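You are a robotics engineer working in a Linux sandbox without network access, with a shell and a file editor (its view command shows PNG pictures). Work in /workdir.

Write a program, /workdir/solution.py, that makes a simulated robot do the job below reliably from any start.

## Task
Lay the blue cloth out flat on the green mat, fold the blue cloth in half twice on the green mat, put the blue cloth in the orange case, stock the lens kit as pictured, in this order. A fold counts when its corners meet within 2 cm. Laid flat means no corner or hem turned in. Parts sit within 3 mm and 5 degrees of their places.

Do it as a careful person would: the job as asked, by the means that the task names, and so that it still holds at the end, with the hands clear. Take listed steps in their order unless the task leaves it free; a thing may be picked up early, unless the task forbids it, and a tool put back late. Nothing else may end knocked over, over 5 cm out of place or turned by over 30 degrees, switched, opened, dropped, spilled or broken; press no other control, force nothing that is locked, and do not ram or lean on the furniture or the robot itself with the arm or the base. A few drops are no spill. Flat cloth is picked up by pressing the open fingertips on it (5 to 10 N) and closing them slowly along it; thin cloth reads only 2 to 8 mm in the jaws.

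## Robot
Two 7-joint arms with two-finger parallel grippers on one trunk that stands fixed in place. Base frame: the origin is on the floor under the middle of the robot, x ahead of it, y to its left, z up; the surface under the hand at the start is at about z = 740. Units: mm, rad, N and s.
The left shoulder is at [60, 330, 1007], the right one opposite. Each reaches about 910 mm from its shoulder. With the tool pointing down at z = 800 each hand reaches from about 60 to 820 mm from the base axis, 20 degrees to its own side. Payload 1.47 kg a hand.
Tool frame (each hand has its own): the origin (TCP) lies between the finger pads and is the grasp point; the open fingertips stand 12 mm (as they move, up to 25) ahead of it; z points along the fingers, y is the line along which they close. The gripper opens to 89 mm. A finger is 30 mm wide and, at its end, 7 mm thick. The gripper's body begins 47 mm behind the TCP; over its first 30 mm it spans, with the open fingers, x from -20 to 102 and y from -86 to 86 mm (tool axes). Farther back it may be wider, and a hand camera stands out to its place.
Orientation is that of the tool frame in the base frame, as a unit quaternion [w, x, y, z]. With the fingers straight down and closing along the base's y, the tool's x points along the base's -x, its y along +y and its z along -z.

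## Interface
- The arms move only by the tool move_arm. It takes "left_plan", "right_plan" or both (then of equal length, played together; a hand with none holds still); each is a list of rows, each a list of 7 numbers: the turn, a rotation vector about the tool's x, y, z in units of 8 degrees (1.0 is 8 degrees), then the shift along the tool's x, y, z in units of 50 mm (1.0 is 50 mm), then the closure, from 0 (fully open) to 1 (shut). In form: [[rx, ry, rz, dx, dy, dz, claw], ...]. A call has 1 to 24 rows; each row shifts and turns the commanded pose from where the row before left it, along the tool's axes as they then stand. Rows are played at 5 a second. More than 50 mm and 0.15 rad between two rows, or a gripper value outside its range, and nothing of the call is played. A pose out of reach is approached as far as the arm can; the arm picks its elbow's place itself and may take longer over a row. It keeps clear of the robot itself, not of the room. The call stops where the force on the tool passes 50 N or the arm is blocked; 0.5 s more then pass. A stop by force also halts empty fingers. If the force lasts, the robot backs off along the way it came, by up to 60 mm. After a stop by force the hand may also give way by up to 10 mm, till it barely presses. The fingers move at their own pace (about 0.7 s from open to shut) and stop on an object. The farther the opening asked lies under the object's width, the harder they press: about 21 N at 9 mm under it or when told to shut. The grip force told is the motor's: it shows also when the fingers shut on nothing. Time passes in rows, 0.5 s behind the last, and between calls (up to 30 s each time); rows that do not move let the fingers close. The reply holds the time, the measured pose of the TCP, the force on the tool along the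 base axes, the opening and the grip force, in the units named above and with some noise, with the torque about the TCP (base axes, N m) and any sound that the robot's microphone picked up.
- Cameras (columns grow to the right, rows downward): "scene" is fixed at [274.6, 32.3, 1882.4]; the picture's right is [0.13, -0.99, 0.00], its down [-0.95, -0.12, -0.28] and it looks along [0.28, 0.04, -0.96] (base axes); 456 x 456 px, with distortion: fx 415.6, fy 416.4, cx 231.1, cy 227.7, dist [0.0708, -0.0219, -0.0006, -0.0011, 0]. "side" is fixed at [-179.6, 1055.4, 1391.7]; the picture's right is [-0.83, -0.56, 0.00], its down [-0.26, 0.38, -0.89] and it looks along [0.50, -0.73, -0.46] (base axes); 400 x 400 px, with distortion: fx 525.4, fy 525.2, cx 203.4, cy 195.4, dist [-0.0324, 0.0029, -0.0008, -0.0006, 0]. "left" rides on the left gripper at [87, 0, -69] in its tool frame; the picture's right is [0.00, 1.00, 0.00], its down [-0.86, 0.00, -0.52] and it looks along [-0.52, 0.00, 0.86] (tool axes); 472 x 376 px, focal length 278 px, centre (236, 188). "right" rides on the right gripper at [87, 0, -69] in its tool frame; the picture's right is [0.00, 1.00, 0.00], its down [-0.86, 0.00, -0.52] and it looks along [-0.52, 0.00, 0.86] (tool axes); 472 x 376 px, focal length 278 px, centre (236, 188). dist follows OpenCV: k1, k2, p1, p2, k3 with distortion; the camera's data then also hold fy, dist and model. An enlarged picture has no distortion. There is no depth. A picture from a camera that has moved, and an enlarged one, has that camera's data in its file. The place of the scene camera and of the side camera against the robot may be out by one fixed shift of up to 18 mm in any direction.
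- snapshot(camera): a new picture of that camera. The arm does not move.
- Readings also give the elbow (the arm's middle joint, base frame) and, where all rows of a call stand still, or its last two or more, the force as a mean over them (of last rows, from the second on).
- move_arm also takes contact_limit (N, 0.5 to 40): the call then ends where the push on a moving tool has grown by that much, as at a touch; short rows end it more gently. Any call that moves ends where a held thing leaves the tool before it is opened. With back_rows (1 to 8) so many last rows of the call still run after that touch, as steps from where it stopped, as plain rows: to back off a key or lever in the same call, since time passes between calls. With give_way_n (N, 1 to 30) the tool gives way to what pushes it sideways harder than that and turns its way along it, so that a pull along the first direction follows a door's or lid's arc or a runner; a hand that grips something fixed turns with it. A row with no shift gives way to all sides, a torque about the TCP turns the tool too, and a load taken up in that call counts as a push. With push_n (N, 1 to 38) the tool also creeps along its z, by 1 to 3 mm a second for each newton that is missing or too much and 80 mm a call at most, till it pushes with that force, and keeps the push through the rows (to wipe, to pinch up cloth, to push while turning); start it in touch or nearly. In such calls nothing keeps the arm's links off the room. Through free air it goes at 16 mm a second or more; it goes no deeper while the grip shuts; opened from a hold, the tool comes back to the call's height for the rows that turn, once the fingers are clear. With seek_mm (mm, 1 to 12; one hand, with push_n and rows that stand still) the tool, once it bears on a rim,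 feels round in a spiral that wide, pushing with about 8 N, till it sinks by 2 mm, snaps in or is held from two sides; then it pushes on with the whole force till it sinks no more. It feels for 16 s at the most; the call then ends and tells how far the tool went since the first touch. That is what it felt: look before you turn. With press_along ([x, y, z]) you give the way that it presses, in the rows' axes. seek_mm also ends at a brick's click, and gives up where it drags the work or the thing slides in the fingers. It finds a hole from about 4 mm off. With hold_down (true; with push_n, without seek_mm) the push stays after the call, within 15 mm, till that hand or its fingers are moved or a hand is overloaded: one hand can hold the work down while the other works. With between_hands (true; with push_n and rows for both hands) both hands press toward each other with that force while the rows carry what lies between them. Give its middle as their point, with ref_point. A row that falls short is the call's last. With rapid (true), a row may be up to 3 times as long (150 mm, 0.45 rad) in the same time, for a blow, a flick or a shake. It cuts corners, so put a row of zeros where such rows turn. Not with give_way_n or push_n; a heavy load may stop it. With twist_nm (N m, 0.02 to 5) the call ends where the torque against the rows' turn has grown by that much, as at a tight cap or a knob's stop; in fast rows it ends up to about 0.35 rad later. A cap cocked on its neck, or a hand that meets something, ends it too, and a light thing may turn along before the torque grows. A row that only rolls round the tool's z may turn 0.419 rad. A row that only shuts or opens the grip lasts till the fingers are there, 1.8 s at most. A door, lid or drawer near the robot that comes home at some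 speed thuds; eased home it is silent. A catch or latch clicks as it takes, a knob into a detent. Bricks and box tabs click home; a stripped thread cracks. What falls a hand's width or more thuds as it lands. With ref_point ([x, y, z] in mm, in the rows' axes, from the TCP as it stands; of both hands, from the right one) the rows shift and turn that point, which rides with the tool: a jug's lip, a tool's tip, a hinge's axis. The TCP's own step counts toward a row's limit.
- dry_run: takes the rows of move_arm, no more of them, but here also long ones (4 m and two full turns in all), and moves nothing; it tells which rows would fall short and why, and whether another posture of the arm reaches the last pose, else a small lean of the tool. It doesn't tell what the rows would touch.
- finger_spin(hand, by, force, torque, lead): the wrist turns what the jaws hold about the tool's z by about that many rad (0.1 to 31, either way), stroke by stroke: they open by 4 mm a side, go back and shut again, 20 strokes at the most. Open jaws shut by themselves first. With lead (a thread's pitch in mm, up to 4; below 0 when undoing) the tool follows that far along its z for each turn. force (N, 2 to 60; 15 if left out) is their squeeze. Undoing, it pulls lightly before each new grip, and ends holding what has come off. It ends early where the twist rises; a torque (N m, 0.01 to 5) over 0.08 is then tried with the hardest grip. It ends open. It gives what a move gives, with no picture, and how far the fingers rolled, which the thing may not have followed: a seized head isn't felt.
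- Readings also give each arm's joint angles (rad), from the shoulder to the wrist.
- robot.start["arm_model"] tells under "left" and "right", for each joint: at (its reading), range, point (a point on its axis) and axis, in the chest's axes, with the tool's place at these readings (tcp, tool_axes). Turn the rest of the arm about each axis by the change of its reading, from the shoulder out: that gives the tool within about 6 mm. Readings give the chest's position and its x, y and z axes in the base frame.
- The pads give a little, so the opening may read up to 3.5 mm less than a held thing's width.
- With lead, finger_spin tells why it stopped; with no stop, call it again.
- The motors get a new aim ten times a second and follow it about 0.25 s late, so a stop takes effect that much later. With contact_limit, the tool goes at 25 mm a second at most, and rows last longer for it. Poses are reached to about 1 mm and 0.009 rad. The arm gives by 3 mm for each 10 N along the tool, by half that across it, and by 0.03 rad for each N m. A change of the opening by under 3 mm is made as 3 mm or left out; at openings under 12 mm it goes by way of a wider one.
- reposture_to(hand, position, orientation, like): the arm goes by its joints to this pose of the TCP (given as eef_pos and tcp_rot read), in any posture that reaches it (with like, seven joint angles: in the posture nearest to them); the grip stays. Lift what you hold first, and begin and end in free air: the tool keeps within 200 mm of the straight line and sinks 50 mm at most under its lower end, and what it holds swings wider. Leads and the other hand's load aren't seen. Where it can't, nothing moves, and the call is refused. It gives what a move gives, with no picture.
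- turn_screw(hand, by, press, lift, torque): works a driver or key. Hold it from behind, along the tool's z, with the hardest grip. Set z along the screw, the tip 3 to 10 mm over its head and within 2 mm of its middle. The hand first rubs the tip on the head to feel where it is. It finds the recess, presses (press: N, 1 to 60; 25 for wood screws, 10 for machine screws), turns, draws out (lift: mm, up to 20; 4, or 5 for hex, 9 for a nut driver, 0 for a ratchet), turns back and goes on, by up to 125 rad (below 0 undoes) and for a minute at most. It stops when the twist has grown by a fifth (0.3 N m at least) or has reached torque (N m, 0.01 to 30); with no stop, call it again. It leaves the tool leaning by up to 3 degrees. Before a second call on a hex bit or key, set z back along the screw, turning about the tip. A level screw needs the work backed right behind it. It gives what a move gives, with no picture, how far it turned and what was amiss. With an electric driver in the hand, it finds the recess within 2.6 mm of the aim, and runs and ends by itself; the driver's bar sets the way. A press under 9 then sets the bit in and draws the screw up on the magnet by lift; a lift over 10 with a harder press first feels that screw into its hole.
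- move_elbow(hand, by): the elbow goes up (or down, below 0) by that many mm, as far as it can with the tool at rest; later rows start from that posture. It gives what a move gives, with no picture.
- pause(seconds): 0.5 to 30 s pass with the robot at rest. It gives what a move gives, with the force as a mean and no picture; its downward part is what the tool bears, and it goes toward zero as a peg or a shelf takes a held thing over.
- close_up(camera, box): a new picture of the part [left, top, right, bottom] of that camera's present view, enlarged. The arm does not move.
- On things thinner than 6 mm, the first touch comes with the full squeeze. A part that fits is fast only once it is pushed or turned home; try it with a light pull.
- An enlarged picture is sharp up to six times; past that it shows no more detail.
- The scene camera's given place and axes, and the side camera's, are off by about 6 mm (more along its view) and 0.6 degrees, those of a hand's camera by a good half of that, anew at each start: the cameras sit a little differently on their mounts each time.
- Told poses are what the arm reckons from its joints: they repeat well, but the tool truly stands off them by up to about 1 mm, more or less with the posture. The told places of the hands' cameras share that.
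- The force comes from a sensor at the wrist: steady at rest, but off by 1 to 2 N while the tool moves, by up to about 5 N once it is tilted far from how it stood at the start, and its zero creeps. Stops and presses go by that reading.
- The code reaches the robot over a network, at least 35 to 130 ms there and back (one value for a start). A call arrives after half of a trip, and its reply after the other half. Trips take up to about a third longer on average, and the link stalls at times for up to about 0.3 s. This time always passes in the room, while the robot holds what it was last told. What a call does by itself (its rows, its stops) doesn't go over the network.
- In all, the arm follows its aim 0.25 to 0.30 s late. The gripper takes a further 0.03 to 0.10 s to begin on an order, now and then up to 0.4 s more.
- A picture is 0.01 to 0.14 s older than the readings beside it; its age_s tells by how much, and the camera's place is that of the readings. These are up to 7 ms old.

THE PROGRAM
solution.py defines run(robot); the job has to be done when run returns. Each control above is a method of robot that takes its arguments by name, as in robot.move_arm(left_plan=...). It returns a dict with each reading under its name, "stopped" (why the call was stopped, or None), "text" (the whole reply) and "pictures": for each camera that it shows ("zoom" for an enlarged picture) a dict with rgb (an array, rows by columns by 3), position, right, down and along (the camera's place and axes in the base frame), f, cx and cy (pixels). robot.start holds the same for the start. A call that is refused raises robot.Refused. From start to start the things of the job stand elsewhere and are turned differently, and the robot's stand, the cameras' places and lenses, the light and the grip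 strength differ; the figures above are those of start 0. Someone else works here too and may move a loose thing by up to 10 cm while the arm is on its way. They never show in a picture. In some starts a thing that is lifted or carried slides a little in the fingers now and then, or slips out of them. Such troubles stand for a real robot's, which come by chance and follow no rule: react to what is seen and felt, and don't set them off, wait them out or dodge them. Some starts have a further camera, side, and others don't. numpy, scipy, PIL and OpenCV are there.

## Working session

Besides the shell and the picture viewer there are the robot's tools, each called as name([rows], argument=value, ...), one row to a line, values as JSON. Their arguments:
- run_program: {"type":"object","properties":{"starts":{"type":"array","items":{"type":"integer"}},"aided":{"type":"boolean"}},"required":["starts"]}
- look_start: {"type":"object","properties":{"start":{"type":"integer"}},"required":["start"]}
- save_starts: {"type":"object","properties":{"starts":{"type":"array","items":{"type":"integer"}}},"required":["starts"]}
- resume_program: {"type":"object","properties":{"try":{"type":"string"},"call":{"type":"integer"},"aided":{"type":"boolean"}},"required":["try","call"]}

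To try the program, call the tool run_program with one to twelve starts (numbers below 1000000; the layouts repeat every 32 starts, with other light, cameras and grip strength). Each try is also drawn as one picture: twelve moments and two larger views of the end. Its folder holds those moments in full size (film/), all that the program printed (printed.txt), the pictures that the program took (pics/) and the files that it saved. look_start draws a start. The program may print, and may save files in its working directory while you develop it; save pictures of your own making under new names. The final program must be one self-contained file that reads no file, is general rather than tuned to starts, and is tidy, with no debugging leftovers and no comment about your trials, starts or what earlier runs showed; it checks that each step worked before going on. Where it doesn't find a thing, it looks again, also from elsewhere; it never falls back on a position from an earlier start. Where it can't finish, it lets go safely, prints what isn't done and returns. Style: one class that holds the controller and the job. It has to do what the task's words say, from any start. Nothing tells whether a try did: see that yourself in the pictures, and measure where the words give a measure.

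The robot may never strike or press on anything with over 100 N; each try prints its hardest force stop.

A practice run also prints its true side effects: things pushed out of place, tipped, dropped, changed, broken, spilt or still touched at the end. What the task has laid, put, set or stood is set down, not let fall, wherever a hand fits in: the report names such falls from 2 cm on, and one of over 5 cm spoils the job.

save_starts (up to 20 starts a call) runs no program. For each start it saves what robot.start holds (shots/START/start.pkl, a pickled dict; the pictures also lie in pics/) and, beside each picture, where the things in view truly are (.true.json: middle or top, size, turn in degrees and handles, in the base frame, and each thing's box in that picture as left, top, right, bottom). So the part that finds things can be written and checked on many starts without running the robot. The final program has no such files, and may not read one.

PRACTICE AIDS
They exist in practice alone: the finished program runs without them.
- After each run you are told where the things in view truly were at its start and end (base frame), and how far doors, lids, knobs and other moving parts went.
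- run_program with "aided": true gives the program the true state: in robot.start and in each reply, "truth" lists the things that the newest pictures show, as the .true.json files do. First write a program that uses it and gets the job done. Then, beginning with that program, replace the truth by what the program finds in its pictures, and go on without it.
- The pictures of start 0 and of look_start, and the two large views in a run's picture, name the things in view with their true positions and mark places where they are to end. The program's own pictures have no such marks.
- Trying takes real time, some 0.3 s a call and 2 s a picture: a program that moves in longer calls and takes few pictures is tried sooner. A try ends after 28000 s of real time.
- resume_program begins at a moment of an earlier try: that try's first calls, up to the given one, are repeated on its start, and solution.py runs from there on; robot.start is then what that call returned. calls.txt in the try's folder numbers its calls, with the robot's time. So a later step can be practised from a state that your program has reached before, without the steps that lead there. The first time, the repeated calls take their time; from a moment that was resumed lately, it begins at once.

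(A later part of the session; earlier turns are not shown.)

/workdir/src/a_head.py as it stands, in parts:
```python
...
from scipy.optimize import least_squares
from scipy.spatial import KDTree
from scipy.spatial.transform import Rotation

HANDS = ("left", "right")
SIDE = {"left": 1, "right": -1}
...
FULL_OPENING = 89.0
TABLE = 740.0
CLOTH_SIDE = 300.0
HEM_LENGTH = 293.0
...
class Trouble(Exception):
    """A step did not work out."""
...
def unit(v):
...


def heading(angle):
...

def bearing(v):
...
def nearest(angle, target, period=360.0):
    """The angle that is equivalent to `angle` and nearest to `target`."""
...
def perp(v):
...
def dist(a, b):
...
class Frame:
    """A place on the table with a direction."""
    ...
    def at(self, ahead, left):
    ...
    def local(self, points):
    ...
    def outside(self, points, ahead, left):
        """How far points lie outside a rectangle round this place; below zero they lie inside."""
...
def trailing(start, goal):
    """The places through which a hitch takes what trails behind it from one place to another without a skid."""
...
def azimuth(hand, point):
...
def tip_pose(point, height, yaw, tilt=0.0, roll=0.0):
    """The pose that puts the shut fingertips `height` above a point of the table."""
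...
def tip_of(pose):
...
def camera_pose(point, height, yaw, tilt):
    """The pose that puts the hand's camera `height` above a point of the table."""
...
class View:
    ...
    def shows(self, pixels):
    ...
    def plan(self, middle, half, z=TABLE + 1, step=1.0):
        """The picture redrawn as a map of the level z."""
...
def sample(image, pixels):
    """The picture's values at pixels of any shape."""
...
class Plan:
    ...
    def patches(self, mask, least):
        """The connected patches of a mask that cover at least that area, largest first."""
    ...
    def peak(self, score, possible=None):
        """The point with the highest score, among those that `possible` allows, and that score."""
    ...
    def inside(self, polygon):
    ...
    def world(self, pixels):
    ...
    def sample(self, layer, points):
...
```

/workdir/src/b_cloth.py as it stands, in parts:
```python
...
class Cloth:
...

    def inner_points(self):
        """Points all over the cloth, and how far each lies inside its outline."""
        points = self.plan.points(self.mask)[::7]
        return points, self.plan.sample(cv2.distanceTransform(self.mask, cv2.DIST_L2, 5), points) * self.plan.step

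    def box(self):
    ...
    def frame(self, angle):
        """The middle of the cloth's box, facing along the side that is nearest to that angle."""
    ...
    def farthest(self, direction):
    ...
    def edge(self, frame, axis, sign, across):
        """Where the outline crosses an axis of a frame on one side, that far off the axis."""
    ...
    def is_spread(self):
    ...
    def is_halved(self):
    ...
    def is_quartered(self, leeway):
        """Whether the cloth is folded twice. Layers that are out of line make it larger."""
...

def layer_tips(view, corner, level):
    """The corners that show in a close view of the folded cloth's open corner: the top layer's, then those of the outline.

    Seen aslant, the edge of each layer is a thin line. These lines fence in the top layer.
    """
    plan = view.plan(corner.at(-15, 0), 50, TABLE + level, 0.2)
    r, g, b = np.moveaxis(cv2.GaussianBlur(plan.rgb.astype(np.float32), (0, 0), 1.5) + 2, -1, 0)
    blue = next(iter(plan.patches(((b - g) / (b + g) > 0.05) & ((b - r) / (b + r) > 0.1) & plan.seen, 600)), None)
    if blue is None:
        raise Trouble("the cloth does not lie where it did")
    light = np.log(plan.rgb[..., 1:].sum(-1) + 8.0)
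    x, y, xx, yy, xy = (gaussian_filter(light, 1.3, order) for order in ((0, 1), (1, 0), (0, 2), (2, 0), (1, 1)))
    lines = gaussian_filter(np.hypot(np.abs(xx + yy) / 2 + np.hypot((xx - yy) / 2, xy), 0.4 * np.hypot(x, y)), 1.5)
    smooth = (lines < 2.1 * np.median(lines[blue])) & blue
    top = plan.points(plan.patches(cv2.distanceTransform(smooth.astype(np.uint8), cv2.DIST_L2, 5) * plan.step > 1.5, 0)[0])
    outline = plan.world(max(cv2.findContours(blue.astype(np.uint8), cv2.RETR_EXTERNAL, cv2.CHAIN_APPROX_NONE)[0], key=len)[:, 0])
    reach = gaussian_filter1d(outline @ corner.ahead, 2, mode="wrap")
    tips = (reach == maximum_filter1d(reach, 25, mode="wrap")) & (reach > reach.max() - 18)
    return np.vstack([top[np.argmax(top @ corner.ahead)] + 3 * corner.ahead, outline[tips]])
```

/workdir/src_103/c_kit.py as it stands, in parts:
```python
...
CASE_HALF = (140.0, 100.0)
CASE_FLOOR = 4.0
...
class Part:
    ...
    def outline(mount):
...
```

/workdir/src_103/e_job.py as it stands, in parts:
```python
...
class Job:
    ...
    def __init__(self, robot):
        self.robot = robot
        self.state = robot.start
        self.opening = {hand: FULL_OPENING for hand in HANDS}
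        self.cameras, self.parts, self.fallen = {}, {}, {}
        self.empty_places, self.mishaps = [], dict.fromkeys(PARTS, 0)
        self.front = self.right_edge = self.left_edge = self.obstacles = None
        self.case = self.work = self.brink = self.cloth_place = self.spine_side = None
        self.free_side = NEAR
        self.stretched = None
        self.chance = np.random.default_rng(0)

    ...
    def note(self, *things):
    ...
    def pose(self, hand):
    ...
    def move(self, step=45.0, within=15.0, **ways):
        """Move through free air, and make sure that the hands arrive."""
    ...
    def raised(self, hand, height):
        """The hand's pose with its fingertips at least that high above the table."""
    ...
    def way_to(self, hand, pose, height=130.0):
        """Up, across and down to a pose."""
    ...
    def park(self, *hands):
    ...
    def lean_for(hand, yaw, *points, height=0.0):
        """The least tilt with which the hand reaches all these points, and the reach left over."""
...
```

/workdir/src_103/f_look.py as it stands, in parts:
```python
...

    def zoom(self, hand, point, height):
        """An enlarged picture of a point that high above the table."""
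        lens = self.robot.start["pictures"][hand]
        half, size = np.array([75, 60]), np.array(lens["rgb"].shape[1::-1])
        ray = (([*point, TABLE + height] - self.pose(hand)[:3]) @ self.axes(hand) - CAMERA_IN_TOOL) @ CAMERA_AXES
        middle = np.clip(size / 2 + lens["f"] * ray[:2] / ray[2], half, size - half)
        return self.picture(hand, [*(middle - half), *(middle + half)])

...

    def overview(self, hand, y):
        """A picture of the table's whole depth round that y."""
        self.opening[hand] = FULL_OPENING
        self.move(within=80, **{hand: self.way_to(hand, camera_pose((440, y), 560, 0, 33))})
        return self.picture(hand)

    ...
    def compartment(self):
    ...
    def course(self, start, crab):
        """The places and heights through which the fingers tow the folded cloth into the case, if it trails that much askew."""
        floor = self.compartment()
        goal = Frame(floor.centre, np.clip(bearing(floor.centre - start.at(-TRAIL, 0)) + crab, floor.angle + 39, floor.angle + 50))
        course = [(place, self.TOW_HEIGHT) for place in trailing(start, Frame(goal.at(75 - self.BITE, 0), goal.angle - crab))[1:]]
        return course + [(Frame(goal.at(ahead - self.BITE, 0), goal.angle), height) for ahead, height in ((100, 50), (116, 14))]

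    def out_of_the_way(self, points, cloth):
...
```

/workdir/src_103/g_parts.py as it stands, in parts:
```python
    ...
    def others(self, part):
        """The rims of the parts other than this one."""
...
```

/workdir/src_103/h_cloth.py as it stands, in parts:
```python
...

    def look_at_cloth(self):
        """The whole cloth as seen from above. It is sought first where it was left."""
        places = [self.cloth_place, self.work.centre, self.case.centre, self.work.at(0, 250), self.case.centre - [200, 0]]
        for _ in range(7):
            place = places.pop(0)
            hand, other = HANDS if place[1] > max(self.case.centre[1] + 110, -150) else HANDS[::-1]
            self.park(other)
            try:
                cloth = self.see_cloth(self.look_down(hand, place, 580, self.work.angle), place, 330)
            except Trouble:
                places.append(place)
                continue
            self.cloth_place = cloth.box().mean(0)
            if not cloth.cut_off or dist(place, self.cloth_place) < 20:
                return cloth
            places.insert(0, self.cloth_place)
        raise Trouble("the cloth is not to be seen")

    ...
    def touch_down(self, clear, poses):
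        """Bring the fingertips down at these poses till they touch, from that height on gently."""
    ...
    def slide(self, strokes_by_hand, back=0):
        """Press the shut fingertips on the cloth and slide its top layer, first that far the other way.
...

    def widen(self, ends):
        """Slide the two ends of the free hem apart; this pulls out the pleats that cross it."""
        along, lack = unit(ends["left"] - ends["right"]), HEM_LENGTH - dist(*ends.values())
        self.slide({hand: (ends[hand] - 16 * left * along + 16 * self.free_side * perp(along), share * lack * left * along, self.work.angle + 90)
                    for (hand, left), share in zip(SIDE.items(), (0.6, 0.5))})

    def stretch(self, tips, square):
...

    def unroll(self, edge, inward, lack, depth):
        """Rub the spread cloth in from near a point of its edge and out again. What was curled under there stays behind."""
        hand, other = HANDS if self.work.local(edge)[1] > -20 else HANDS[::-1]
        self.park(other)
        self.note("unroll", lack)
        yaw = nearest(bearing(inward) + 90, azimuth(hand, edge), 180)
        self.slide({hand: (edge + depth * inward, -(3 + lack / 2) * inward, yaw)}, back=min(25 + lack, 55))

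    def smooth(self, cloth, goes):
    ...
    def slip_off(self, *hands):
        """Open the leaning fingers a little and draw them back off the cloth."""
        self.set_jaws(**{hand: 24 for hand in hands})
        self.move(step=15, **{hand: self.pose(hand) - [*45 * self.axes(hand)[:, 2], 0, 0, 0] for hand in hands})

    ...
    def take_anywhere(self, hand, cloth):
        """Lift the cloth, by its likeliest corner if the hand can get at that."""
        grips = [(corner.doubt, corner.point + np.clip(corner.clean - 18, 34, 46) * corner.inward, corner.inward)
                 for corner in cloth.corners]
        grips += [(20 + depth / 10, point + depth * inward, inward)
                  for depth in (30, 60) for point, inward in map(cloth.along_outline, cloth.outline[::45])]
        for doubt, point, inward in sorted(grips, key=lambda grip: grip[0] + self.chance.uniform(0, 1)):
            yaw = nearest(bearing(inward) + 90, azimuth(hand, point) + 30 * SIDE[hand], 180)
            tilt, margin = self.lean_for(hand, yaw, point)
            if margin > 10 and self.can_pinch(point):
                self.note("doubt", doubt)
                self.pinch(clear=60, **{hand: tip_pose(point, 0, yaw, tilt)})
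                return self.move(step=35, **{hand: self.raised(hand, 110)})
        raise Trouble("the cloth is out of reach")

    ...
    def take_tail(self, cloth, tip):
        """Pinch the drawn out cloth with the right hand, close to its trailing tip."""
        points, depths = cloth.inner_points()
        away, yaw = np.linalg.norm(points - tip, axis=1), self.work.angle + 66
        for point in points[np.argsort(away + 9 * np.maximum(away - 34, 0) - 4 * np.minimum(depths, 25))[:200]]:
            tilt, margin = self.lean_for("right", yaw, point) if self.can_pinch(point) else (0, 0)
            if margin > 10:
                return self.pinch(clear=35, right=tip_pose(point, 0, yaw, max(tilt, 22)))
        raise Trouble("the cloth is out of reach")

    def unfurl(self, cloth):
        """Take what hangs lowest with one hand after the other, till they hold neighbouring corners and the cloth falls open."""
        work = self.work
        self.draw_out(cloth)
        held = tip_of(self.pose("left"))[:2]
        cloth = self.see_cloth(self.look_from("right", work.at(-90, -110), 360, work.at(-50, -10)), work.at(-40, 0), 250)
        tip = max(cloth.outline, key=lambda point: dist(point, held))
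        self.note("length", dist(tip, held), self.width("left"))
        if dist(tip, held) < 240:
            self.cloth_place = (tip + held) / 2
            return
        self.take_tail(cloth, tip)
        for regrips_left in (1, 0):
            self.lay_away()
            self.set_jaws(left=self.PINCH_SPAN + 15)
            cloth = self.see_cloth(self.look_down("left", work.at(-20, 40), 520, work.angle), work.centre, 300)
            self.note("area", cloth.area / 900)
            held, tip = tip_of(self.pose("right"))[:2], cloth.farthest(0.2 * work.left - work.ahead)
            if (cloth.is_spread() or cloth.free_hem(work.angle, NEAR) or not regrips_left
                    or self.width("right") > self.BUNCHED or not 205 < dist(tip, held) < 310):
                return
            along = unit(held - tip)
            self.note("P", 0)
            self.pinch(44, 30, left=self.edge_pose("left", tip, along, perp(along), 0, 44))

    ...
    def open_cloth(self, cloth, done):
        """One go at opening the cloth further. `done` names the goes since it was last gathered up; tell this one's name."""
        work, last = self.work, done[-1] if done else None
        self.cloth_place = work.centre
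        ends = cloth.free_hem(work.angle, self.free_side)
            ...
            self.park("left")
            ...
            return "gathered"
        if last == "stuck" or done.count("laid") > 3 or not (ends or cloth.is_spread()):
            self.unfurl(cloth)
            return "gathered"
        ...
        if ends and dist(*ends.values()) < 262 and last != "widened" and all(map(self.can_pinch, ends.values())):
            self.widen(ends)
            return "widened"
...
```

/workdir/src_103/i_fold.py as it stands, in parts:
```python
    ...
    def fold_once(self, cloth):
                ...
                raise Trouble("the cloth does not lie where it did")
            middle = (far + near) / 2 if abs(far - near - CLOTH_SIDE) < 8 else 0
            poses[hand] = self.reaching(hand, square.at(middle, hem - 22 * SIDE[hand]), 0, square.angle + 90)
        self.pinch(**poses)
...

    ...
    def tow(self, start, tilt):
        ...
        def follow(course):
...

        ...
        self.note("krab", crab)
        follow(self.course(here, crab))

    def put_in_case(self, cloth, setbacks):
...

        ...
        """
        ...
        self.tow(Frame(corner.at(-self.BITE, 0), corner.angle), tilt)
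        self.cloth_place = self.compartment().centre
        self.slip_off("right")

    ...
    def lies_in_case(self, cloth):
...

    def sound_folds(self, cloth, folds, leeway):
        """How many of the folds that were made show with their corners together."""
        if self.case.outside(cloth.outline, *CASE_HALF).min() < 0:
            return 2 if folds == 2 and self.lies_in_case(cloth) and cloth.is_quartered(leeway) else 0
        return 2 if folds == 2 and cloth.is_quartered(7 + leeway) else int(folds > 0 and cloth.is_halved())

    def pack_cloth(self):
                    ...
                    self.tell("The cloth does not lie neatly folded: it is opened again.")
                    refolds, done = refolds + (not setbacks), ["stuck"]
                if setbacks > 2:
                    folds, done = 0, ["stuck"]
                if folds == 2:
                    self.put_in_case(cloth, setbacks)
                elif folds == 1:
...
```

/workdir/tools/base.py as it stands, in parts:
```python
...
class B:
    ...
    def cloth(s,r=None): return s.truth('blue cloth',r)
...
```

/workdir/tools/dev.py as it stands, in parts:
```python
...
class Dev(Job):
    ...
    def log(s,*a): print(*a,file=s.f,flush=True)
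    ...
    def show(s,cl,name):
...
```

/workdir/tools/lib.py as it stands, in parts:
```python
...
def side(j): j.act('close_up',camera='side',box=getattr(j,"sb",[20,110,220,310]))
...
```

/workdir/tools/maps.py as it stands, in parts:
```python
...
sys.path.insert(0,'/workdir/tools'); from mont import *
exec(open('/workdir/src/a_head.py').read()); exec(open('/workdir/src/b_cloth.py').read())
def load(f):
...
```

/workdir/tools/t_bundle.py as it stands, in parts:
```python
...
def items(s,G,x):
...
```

View /workdir/view/a.png

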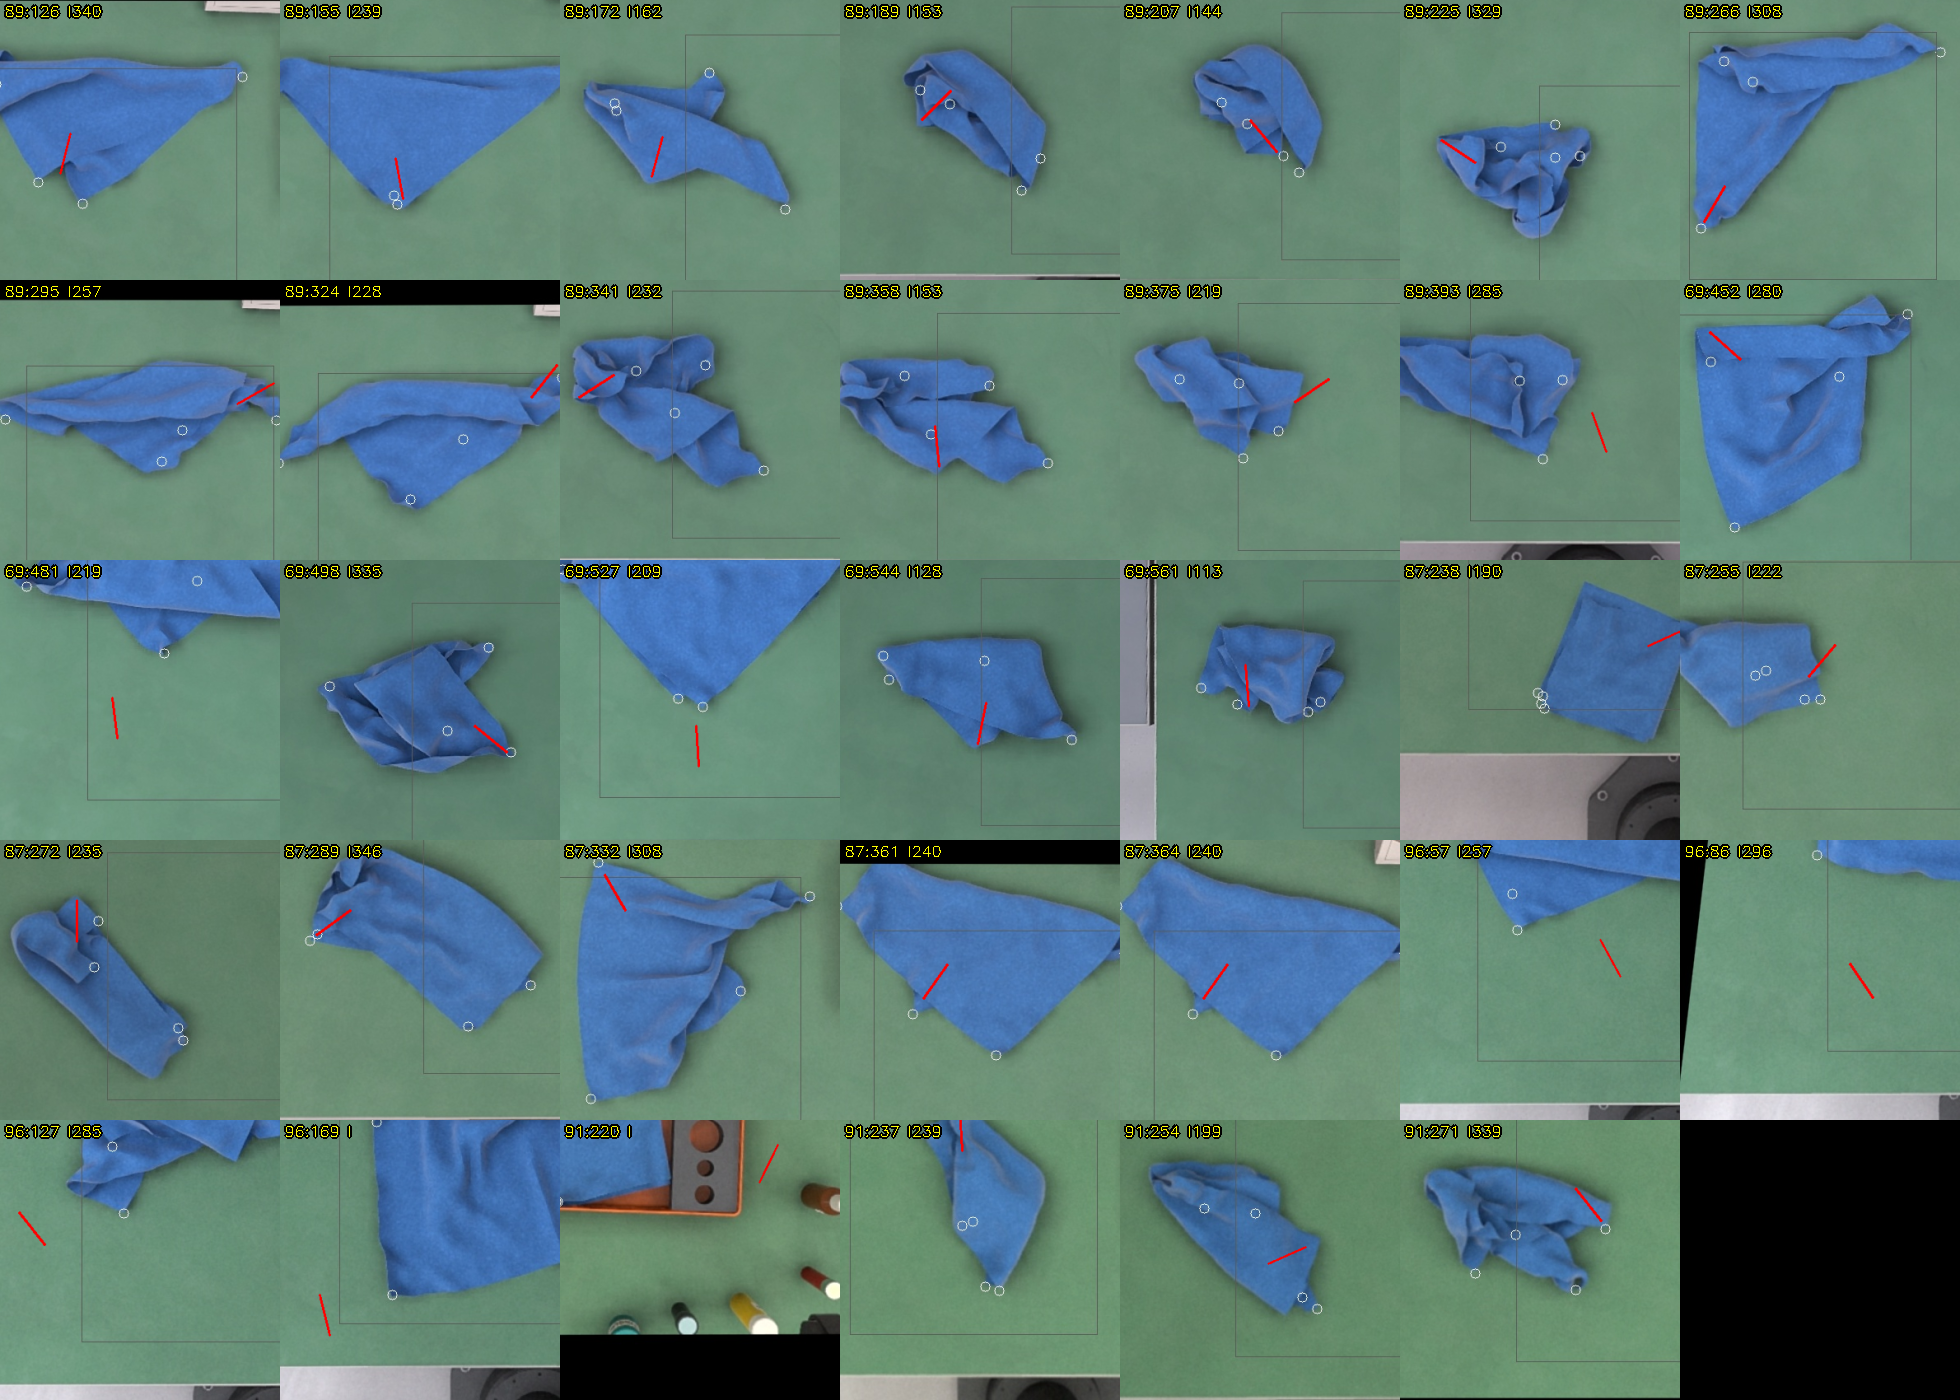

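```bash
cd /workdir && python3 - <<'E'
import re
def sub(f,a,b,n=1):
    s=open(f).read(); assert s.count(a)>=1,(f,a); assert n!=1 or s.count(a)==1,(f,a,s.count(a)); open(f,'w').write(s.replace(a,b))
s=open('src/b_cloth.py').read(); s=s[:s.index('\n\ndef layer_tips')]
s+='''

class Layers:
    """The cloth round a point, seen closely and aslant.

    The edge of a layer shows as a thin line. Such lines fence in the face: the smooth top that reaches inward.
    """

    def __init__(self, view, place, level):
        self.plan = plan = view.plan(place.centre, 55, TABLE + level, 0.2)
        self.place = place
        r, g, b = np.moveaxis(cv2.GaussianBlur(plan.rgb.astype(np.float32), (0, 0), 1.5) + 2, -1, 0)
        self.blue = next(iter(plan.patches(((b - g) / (b + g) > 0.05) & ((b - r) / (b + r) > 0.1) & plan.seen, 600)), None)
        if self.blue is None:
            raise Trouble("the cloth does not lie where it did")
        light = np.log(plan.rgb[..., 1:].sum(-1) + 8.0)
        x, y, xx, yy, xy = (gaussian_filter(light, 1.3, order) for order in ((0, 1), (1, 0), (0, 2), (2, 0), (1, 1)))
        lines = gaussian_filter(np.hypot(np.abs(xx + yy) / 2 + np.hypot((xx - yy) / 2, xy), 0.4 * np.hypot(x, y)), 1.5)
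        smooth = self.depth_in(self.blue & (lines < 2.1 * np.median(lines[self.blue]))) > 1.5
        self.face = max(plan.patches(smooth, 0), key=lambda patch: (place.local(plan.points(patch))[:, 0] < 0).sum())
        contours = cv2.findContours(self.blue.astype(np.uint8), cv2.RETR_EXTERNAL, cv2.CHAIN_APPROX_NONE)[0]
        self.outline = plan.world(max(contours, key=len)[:, 0])

    def depth_in(self, mask):
        return cv2.distanceTransform(mask.astype(np.uint8), cv2.DIST_L2, 5) * self.plan.step

    def tips(self):
        """The corners that show where the folded cloth is open: the top layer's, then those of the outline."""
        face, outward = self.plan.points(self.face), self.place.ahead
        reach = gaussian_filter1d(self.outline @ outward, 2, mode="wrap")
        tips = (reach == maximum_filter1d(reach, 25, mode="wrap")) & (reach > reach.max() - 18)
        return np.vstack([face[np.argmax(face @ outward)] + 3 * outward, self.outline[tips]])

    def flap(self, edge, lack):
        """The tip of a flap that is turned onto the cloth at a point of its edge, or None if none shows."""
        body = self.plan.inside(self.outline) | ~self.plan.seen
        tip, depth = self.plan.peak(self.depth_in(body) * (self.blue & (self.depth_in(~self.face) > 4.5)),
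                                    lambda points: np.linalg.norm(points - edge, axis=1) < 2 * lack + 15)
        return tip if max(lack / 2, 5) < depth < 1.6 * lack + 8 else None
'''
open('src/b_cloth.py','w').write(s)
sub('src/b_cloth.py','''    def inner_points(self):
        """Points all over the cloth, and how far each lies inside its outline."""
        points = self.plan.points(self.mask)[::7]
        return points, self.plan.sample(cv2.distanceTransform(self.mask, cv2.DIST_L2, 5), points) * self.plan.step
''','''    def grips_behind(self, tip):
        """Points close to a tip and yet well inside the outline, best first."""
        points = self.plan.points(self.mask)[::7]
        depths = self.plan.sample(cv2.distanceTransform(self.mask, cv2.DIST_L2, 5), points) * self.plan.step
        away = np.linalg.norm(points - tip, axis=1)
        return points[np.argsort(away + 9 * np.maximum(away - 34, 0) - 4 * np.minimum(depths, 25))[:200]]
''')
sub('src/h_cloth.py','''        points, depths = cloth.inner_points()
        away, yaw = np.linalg.norm(points - tip, axis=1), self.work.angle + 66
        for point in points[np.argsort(away + 9 * np.maximum(away - 34, 0) - 4 * np.minimum(depths, 25))[:200]]:
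''','''        yaw = self.work.angle + 66
        for point in cloth.grips_behind(tip):
''')
sub('src/h_cloth.py','''        for doubt, point, inward in sorted(grips,''','''        if self.corner_grip and cloth.plan.sample(cloth.mask, self.corner_grip[0]):
            grips.append((-1, *self.corner_grip))
        self.corner_grip = None
        for doubt, point, inward in sorted(grips,''')
sub('src/h_cloth.py','''            self.cloth_place = (tip + held) / 2
''','''            self.cloth_place, self.corner_grip = (tip + held) / 2, (cloth.grips_behind(tip)[0], unit(held - tip))
''')
sub('src/e_job.py','self.stretched = None','self.stretched = self.corner_grip = None')
# widen
sub('src/h_cloth.py','''    def widen(self, ends):
        """Slide the two ends of the free hem apart; this pulls out the pleats that cross it."""
        along, lack = unit(ends["left"] - ends["right"]), HEM_LENGTH - dist(*ends.values())
        self.slide({hand: (ends[hand] - 16 * left * along + 16 * self.free_side * perp(along), share * lack * left * along, self.work.angle + 90)
                    for (hand, left), share in zip(SIDE.items(), (0.6, 0.5))})
''','''    def widen(self, ends, again):
        """Slide the two ends of the free hem apart; this pulls out the pleats that cross it.

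        If that has to be done again, a side is likely turned over. Fingers farther in roll that back.
        """
        along, lack = unit(ends["left"] - ends["right"]), HEM_LENGTH - dist(*ends.values())
        inset, stroke = (16 + min(0.6 * lack, 26), min(lack, 50)) if again and lack < 75 else (16, 0.55 * lack)
        self.slide({hand: (ends[hand] - inset * left * along + 16 * self.free_side * perp(along), stroke * left * along, self.work.angle + 90)
                    for hand, left in SIDE.items()})
''')
sub('src/h_cloth.py','self.widen(ends)','self.widen(ends, "widened" in done)')
sub('src/h_cloth.py','''        if last == "stuck" or done.count("laid") > 3 or not (ends or cloth.is_spread()):
''','''        if last == "stuck" or not cloth.is_spread() and (not ends or done.count("laid") > 3) or done.count("laid") > 5:
''')
# unroll / turn back
sub('src/h_cloth.py','''    def unroll(self, edge, inward, lack, depth):
        """Rub the spread cloth in from near a point of its edge and out again. What was curled under there stays behind."""
        hand, other = HANDS if self.work.local(edge)[1] > -20 else HANDS[::-1]
        self.park(other)
        self.note("unroll", lack)
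        yaw = nearest(bearing(inward) + 90, azimuth(hand, edge), 180)
        self.slide({hand: (edge + depth * inward, -(3 + lack / 2) * inward, yaw)}, back=min(25 + lack, 55))
''','''    def flip_back(self, hand, tip, outward, depth, yaw):
        """Sweep the shut fingertips just above the cloth, so that they catch a small flap's tip and turn it over."""
        tilt = self.lean_for(hand, yaw, tip + 2 * depth * outward)[0]
        self.opening[hand] = 0
        self.touch_down(25, {hand: tip_pose(tip - 22 * outward, 0, yaw, tilt)})
        level = tip_of(self.pose(hand))[2] - TABLE
        arc = [(-22, 2), (-7, 2), (0, 4), (depth - 7, 7), (2 * depth, 3)]
        self.move(step=5, **{hand: [tip_pose(tip + run * outward, level + rise, yaw, tilt) for run, rise in arc]})
        self.move(**{hand: self.raised(hand, 130)})

    def unroll(self, edge, inward, lack, depth):
        """Open the edge of the spread cloth where it is turned in.

        A flap on top is turned back. Else the cloth is rubbed in and out again, and what was curled under stays behind.
        """
        hand, other = HANDS if self.work.local(edge)[1] > -20 or edge[0] > 690 else HANDS[::-1]
        self.park(other)
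        tip = self.look_closely(hand, Frame(edge + 20 * inward, bearing(-inward)), inward).flap(edge, lack)
        yaw = nearest(bearing(inward) + 90, azimuth(hand, edge), 180)
        self.note("unroll" if tip is None else "v", lack, 0 if tip is None else dist(tip, edge))
        if tip is None:
            self.slide({hand: (edge + depth * inward, -(3 + lack / 2) * inward, yaw)}, back=min(25 + lack, 55))
        elif (width := (tip - edge) @ inward) < 20:
            self.flip_back(hand, tip, -inward, width + 2, yaw)
        else:
            self.slide({hand: (tip - 4 * inward, -2 * width * inward, yaw)})
''')
sub('src/h_cloth.py','''self.move(step=15, **{hand: self.pose(hand) - [*45''','''self.move(step=15, within=35, **{hand: self.pose(hand) - [*45''')
sub('src/f_look.py','''    def zoom(self, hand, point, height):''','''    def zoom(self, hand, point, height, half=(75, 60)):''')
sub('src/f_look.py','''        half, size = np.array([75, 60]), np.array''','''        half, size = np.array(half), np.array''')
sub('src/f_look.py','''    def overview(self, hand, y):''','''    def look_closely(self, hand, place, side):
        """The cloth's layers round a place that faces its edge, seen from a little toward that side."""
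        yaw, height = azimuth(hand, place.centre), 235
        tilt = 22 - np.degrees(np.arctan2(85 * side @ heading(yaw), height))
        self.opening[hand] = FULL_OPENING
        self.move(**{hand: self.way_to(hand, camera_pose(place.centre + 85 * side, height, yaw, tilt))})
        return Layers(self.zoom(hand, place.centre, CASE_FLOOR, (56, 45)), place, CASE_FLOOR)

    def overview(self, hand, y):''')
sub('src/f_look.py','''        course = [(place, self.TOW_HEIGHT) for place in trailing(start, Frame(goal.at(75 - self.BITE, 0), goal.angle - crab))[1:]]
        return course + [(Frame(goal.at(ahead - self.BITE, 0), goal.angle), height) for ahead, height in ((100, 50), (116, 14))]
''','''        end = Frame(goal.at(115 - self.BITE, 0), goal.angle - crab)
        course = [(place, self.TOW_HEIGHT) for place in trailing(start, Frame(end.at(-41, 0), end.angle))[1:]]
        return course + [(Frame(end.at(-16, 0), end.angle), 50), (end, 14)]
''')
sub('src/i_fold.py','follow(self.course(here, crab))','follow(self.course(here, 0.8 * crab))')
sub('src/i_fold.py','''            middle = (far + near) / 2 if abs(far - near - CLOTH_SIDE) < 8 else 0
''','''            # At the right end the top layer is kept a little short, because the clamp draws it out.
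            middle = ((far + near) / 2 if abs(far - near - CLOTH_SIDE) < 8 else 0) - 2 * (hand == "right")
''')
sub('src/i_fold.py','''        self.cloth_place = self.compartment().centre
        self.slip_off("right")''','''        self.cloth_place, self.spine_side = self.compartment().centre, self.compartment().angle
        self.slip_off("right")''')
sub('src/h_cloth.py','''            hand, other = HANDS if place[1] > max(self.case.centre[1] + 110, -150) else HANDS[::-1]
            self.park(other)
''','''            hand = self.hand_for(place)
''')
sub('src/h_cloth.py','''    def look_at_cloth(self):''','''    def hand_for(self, place):
        """The hand that is to work at a place; the other one is parked."""
        hand, other = HANDS if place[1] > max(self.case.centre[1] + 110, -150) else HANDS[::-1]
        self.park(other)
        return hand

    def look_at_cloth(self):''')
sub('src/i_fold.py','''    def sound_folds(self, cloth, folds, leeway):
        """How many of the folds that were made show with their corners together."""
        if self.case.outside(cloth.outline, *CASE_HALF).min() < 0:
            return 2 if folds == 2 and self.lies_in_case(cloth) and cloth.is_quartered(leeway) else 0
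        return 2 if folds == 2 and cloth.is_quartered(7 + leeway) else int(folds > 0 and cloth.is_halved())
''','''    def corner_gap(self, cloth):
        """How far apart the twice folded cloth's corners show. A top corner that strays is first slid back to the others."""
        piece, hand = cloth.frame(self.spine_side), self.hand_for(cloth.centre)
        corner = Frame(piece.at(-60, -60), piece.angle + 225)
        for nudges_left in (2, 1, 0):
            tips = self.look_closely(hand, corner, corner.ahead).tips()
            top, gap = tips[0], pdist(tips).max()
            below = [tip for tip in tips if dist(tip, top) > 3.5]
            shift = np.sum([tip - top for tip in below], 0) / (len(below) + 0.5)
            self.note("~", gap, np.linalg.norm(shift))
            if gap < 10 or np.linalg.norm(shift) < 4.5 or not nudges_left:
                return gap
            self.slide({hand: (top - 18 * corner.ahead, shift, nearest(corner.angle + 90, azimuth(hand, top), 180))})

    def sound_folds(self, cloth, folds, leeway):
        """How many of the folds that were made show with their corners together."""
        on_mat = self.case.outside(cloth.outline, *CASE_HALF).min() > 0
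        if folds == 2 and (on_mat or self.lies_in_case(cloth)) and cloth.is_quartered(7 * on_mat + leeway):
            return 2 * (self.corner_gap(cloth) < 16 + leeway / 2)
        return int(folds > 0 and on_mat and cloth.is_halved())
''')
sub('src/i_fold.py','''                    refolds, done = refolds + (not setbacks), ["stuck"]
''','''                    refolds, done = refolds + (not setbacks), ["stuck"]
                    piece = cloth.frame(self.work.angle)
                    outward = unit(piece.left - piece.ahead)
                    self.corner_grip = cloth.farthest(outward) - 52 * outward, -outward
''')
sub('src/a_head.py','from scipy.spatial import KDTree\n','from scipy.spatial import KDTree\nfrom scipy.spatial.distance import pdist\n')
E
grep -n "inner_points" src/*.py; python3 --version; cat tools/lib.py | cut -c1-160
```

```text
Python 3.13.15
def tgaps(j):
    C=np.array(j.T['blue cloth']['own_corners']); return sorted(int(np.linalg.norm(C[a]-C[b])) for a in range(4) for b in range(a))
def sides(cl): b=cl.box(); return np.round([dist(b[0],b[1]),dist(b[1],b[2])]).tolist()
def side(j): j.act('close_up',camera='side',box=getattr(j,"sb",[20,110,220,310]))
def cl_loc(j,name,F):
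    j.act('snapshot',camera='scene'); C=np.array(j.T['blue cloth']['own_corners']); L=np.c_[F.local(C),C[:,2]-740]
    j.log('##',name,np.round(L-[*L.mean(0)[:2],0]).astype(int).tolist(),'mean',L.mean(0)[:2].round(),'max',tgaps(j)[-1],'top',j.T['blue cloth']['top_z']-740); r
def dry_path(j,hand,poses):
    p,ax=j.pose(hand)[:3],j.axes(hand); rows=[]
    for P in poses:
        new=tool_axes(*P[3:]); rows.append(j.row(hand,Rotation.from_matrix(ax.T@new).as_rotvec(),ax.T@(P[:3]-p))); p,ax=P[:3],new
    return j.robot.dry_run(**{hand+'_plan':rows})
def slide_test(j,tilt,depth,stations,way,hand='right',pics=False,lean=0):
    cloth=j.look_at_cloth(); piece=cloth.frame(j.spine_side); j.park('left')
    j.move(right=j.way_to(hand,tip_pose(piece.at(30,0),130,piece.angle+90,tilt))); below=j.cloth_below(hand)
    spine=piece.at(below.edge(piece,0,FAR,0),np.mean([below.edge(piece,1,sign,30) for sign in (1,-1)]))
    g=[cl_loc(j,'before',piece)]; j.scoop(hand,spine,-piece.ahead,depth,tilt); g.append(cl_loc(j,'scooped',piece))
    if pics: side(j)
    for a,s,h,*r in stations:
        j.move(step=15,right=tip_pose(way.at(a,s),h,way.angle+90,tilt,*r)); g.append(cl_loc(j,'at %d'%a,way))
        if pics: side(j)
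    j.slip_off(hand); j.put_cloth_down(); g.append(cl_loc(j,'free',way)); j.story.append(str(g))
    if pics: side(j)
    j.cloth_place=way.at(a-50,s); j.spine_side=way.angle
def rel(j,F):
    j.act('snapshot',camera='scene'); L=F.local(np.array(j.T['blue cloth']['own_corners']))
    return '(%d,%d|%d)'%(*np.round((L[1]+L[2]-L[0]-L[3])/2),tgaps(j)[-1])
def slide_rel(j,tilt,depth,moves,hand='right'):
    cloth=j.look_at_cloth(); piece=cloth.frame(j.spine_side); j.park('left')
    j.move(right=j.way_to(hand,tip_pose(piece.at(30,0),130,piece.angle+90,tilt))); below=j.cloth_below(hand)
    spine=piece.at(below.edge(piece,0,FAR,0),np.mean([below.edge(piece,1,sign,30) for sign in (1,-1)]))
    g=[rel(j,piece)]; j.scoop(hand,spine,-piece.ahead,depth,tilt); g.append('s'+rel(j,piece)); p=spine-depth*piece.ahead; F=Frame(p,-90)
    for legs in moves:
        j.move(step=15,right=[tip_pose(F.at(a,s),h,t,tilt) for a,s,h,t in legs]); g.append(rel(j,Frame(p,legs[-1][3]-90)))
    j.slip_off(hand); j.put_cloth_down(); g.append('f'+rel(j,F)); j.log('## RES',tilt,depth,*g)
    j.cloth_place=F.at(legs[-1][0]-50,legs[-1][1]); j.spine_side=-90
def corner_carry(j,dest,side_,L=None,pics=True):
    B=j.brink; j.clamp_overhang(side_); g=[cl_loc(j,'clamped',B)]; P=Frame(B.at(1,side_),0); d=np.array([1,-1])/2**.5
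    def R(F,u,h,t,r=33): return tip_pose(F.at(*(u*d)),h,F.angle-90,t,r)
    j.move(step=15,right=[R(P,0,25,0),R(P,40,100,20),R(P,110,180,35,20),R(P,150,240,40,15)]); g.append(cl_loc(j,'hang',B)); side(j)
    j.move(step=25,right=R(dest,185,240,40,15)); side(j)
    j.move(step=15,right=[R(dest,185,195,40,15),R(dest,130,160,35,22)]); side(j)
    j.move(step=15,right=[R(dest,60,95,20,30),R(dest,15,35,5),R(dest,0,12,0)]); g.append(cl_loc(j,'laid',B)); side(j)
    j.slip_off('right'); j.put_cloth_down(); g.append(cl_loc(j,'free',B)); side(j); j.story.append(str(g)); j.cloth_place=dest.at(70,-70); j.look_at_cloth()
def tow(start,angle,h0,pts,L=114):
    out=[]; p=np.array([*start,h0],float)
    for q in pts:
        q=np.array(q,float); n=int(np.linalg.norm(q-p)/14)+1; d=(q-p)/n; leg=[]
        for i in range(n):
            p=p+d; angle+=np.degrees(d[:2]@heading(angle+90)/L); leg.append((p[:2],p[2],angle))
        out.append(leg)
    return out
def tow_rel(j,tilt,depth,pts,hand='right',L=114,pics=False):
    cloth=j.look_at_cloth(); piece=cloth.frame(j.spine_side); j.park('left')
    j.move(right=j.way_to(hand,tip_pose(piece.at(30,0),130,piece.angle+90,tilt))); below=j.cloth_below(hand)
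    spine=piece.at(below.edge(piece,0,FAR,0),np.mean([below.edge(piece,1,sign,30) for sign in (1,-1)]))
    g=[rel(j,piece)]; j.scoop(hand,spine,-piece.ahead,depth,tilt); g.append('s'+rel(j,piece)); p=spine-depth*piece.ahead
    for leg in tow(p,piece.angle,25,pts,L):
        j.move(step=16,right=[tip_pose(q,h,a+90,tilt) for q,h,a in leg]); F=Frame(leg[-1][0],leg[-1][2]); g.append('%d'%F.angle+rel(j,F)+'%d'%F.local(np.array(j
        if pics: side(j)
    j.slip_off(hand); j.put_cloth_down(); g.append('f'+rel(j,F)); j.log('## RES',tilt,depth,*g)
    if pics: side(j)
    j.cloth_place=F.at(-50,0); j.spine_side=F.angle
```

```bash
cd /workdir && ls && wc -l src/*.py tools/*.py && cat tools/mk.sh && cat tools/exp_full.py
```

```text
exp.py
pics
runs
shots
solution.py
src
src_077
src_089
src_092
src_094
src_095
src_099
src_102
src_103
start0
tools
view
   340 src/a_head.py
   239 src/b_cloth.py
   174 src/c_kit.py
   161 src/e_job.py
   191 src/f_look.py
   259 src/g_parts.py
   349 src/h_cloth.py
   261 src/i_fold.py
   111 tools/base.py
     7 tools/cm.py
    11 tools/data.py
   131 tools/dev.py
    44 tools/exp_book_edge.py
    37 tools/exp_collect.py
    29 tools/exp_drop.py
    21 tools/exp_edgegrab.py
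    17 tools/exp_fold1_edge.py
    15 tools/exp_fold1_over.py
    23 tools/exp_fold2_drape.py
     4 tools/exp_full.py
    20 tools/exp_kit.py
    29 tools/exp_knock.py
    28 tools/exp_tab.py
    20 tools/kin.py
    27 tools/layouts.py
    63 tools/lib.py
    13 tools/maps.py
    19 tools/mont.py
   168 tools/old_lib.py
    21 tools/t_area.py
    53 tools/t_bundle.py
     8 tools/t_c.py
     8 tools/t_case.py
    33 tools/t_col.py
    15 tools/t_corners.py
    19 tools/t_drawn.py
    10 tools/t_ear.py
    14 tools/t_f.py
    13 tools/t_f1.py
    24 tools/t_fall.py
    27 tools/t_finger.py
    18 tools/t_flat.py
    23 tools/t_folds.py
    19 tools/t_g.py
    22 tools/t_g2.py
    22 tools/t_g3.py
    16 tools/t_hem.py
    11 tools/t_hem2.py
    22 tools/t_hole.py
    16 tools/t_kit.py
    22 tools/t_layers.py
    12 tools/t_looks.py
    25 tools/t_plan.py
    13 tools/t_r.py
    15 tools/t_regrip.py
    27 tools/t_regrip2.py
    28 tools/t_regrip3.py
    25 tools/t_room.py
    20 tools/t_slide.py
    16 tools/t_tang.py
    15 tools/t_tow.py
    14 tools/t_unf.py
    14 tools/t_w.py
    10 tools/t_work.py
    14 tools/t_z.py
    22 tools/t_z2.py
    16 tools/t_z3.py
    17 tools/vis.py
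  3550 total
#!/bin/bash
cd /workdir; cat src/[a-y]_*.py tools/dev.py tools/lib.py ${1:-exp.py} > solution.py; python3 -c "import ast;ast.parse(open('solution.py').read())"
def run(robot):
    j=dev(robot); j.zooms=0; j.limit=2500; j.wall=2900
    def f(): j.run(); verdict(j)
    guarded(j,f)
```

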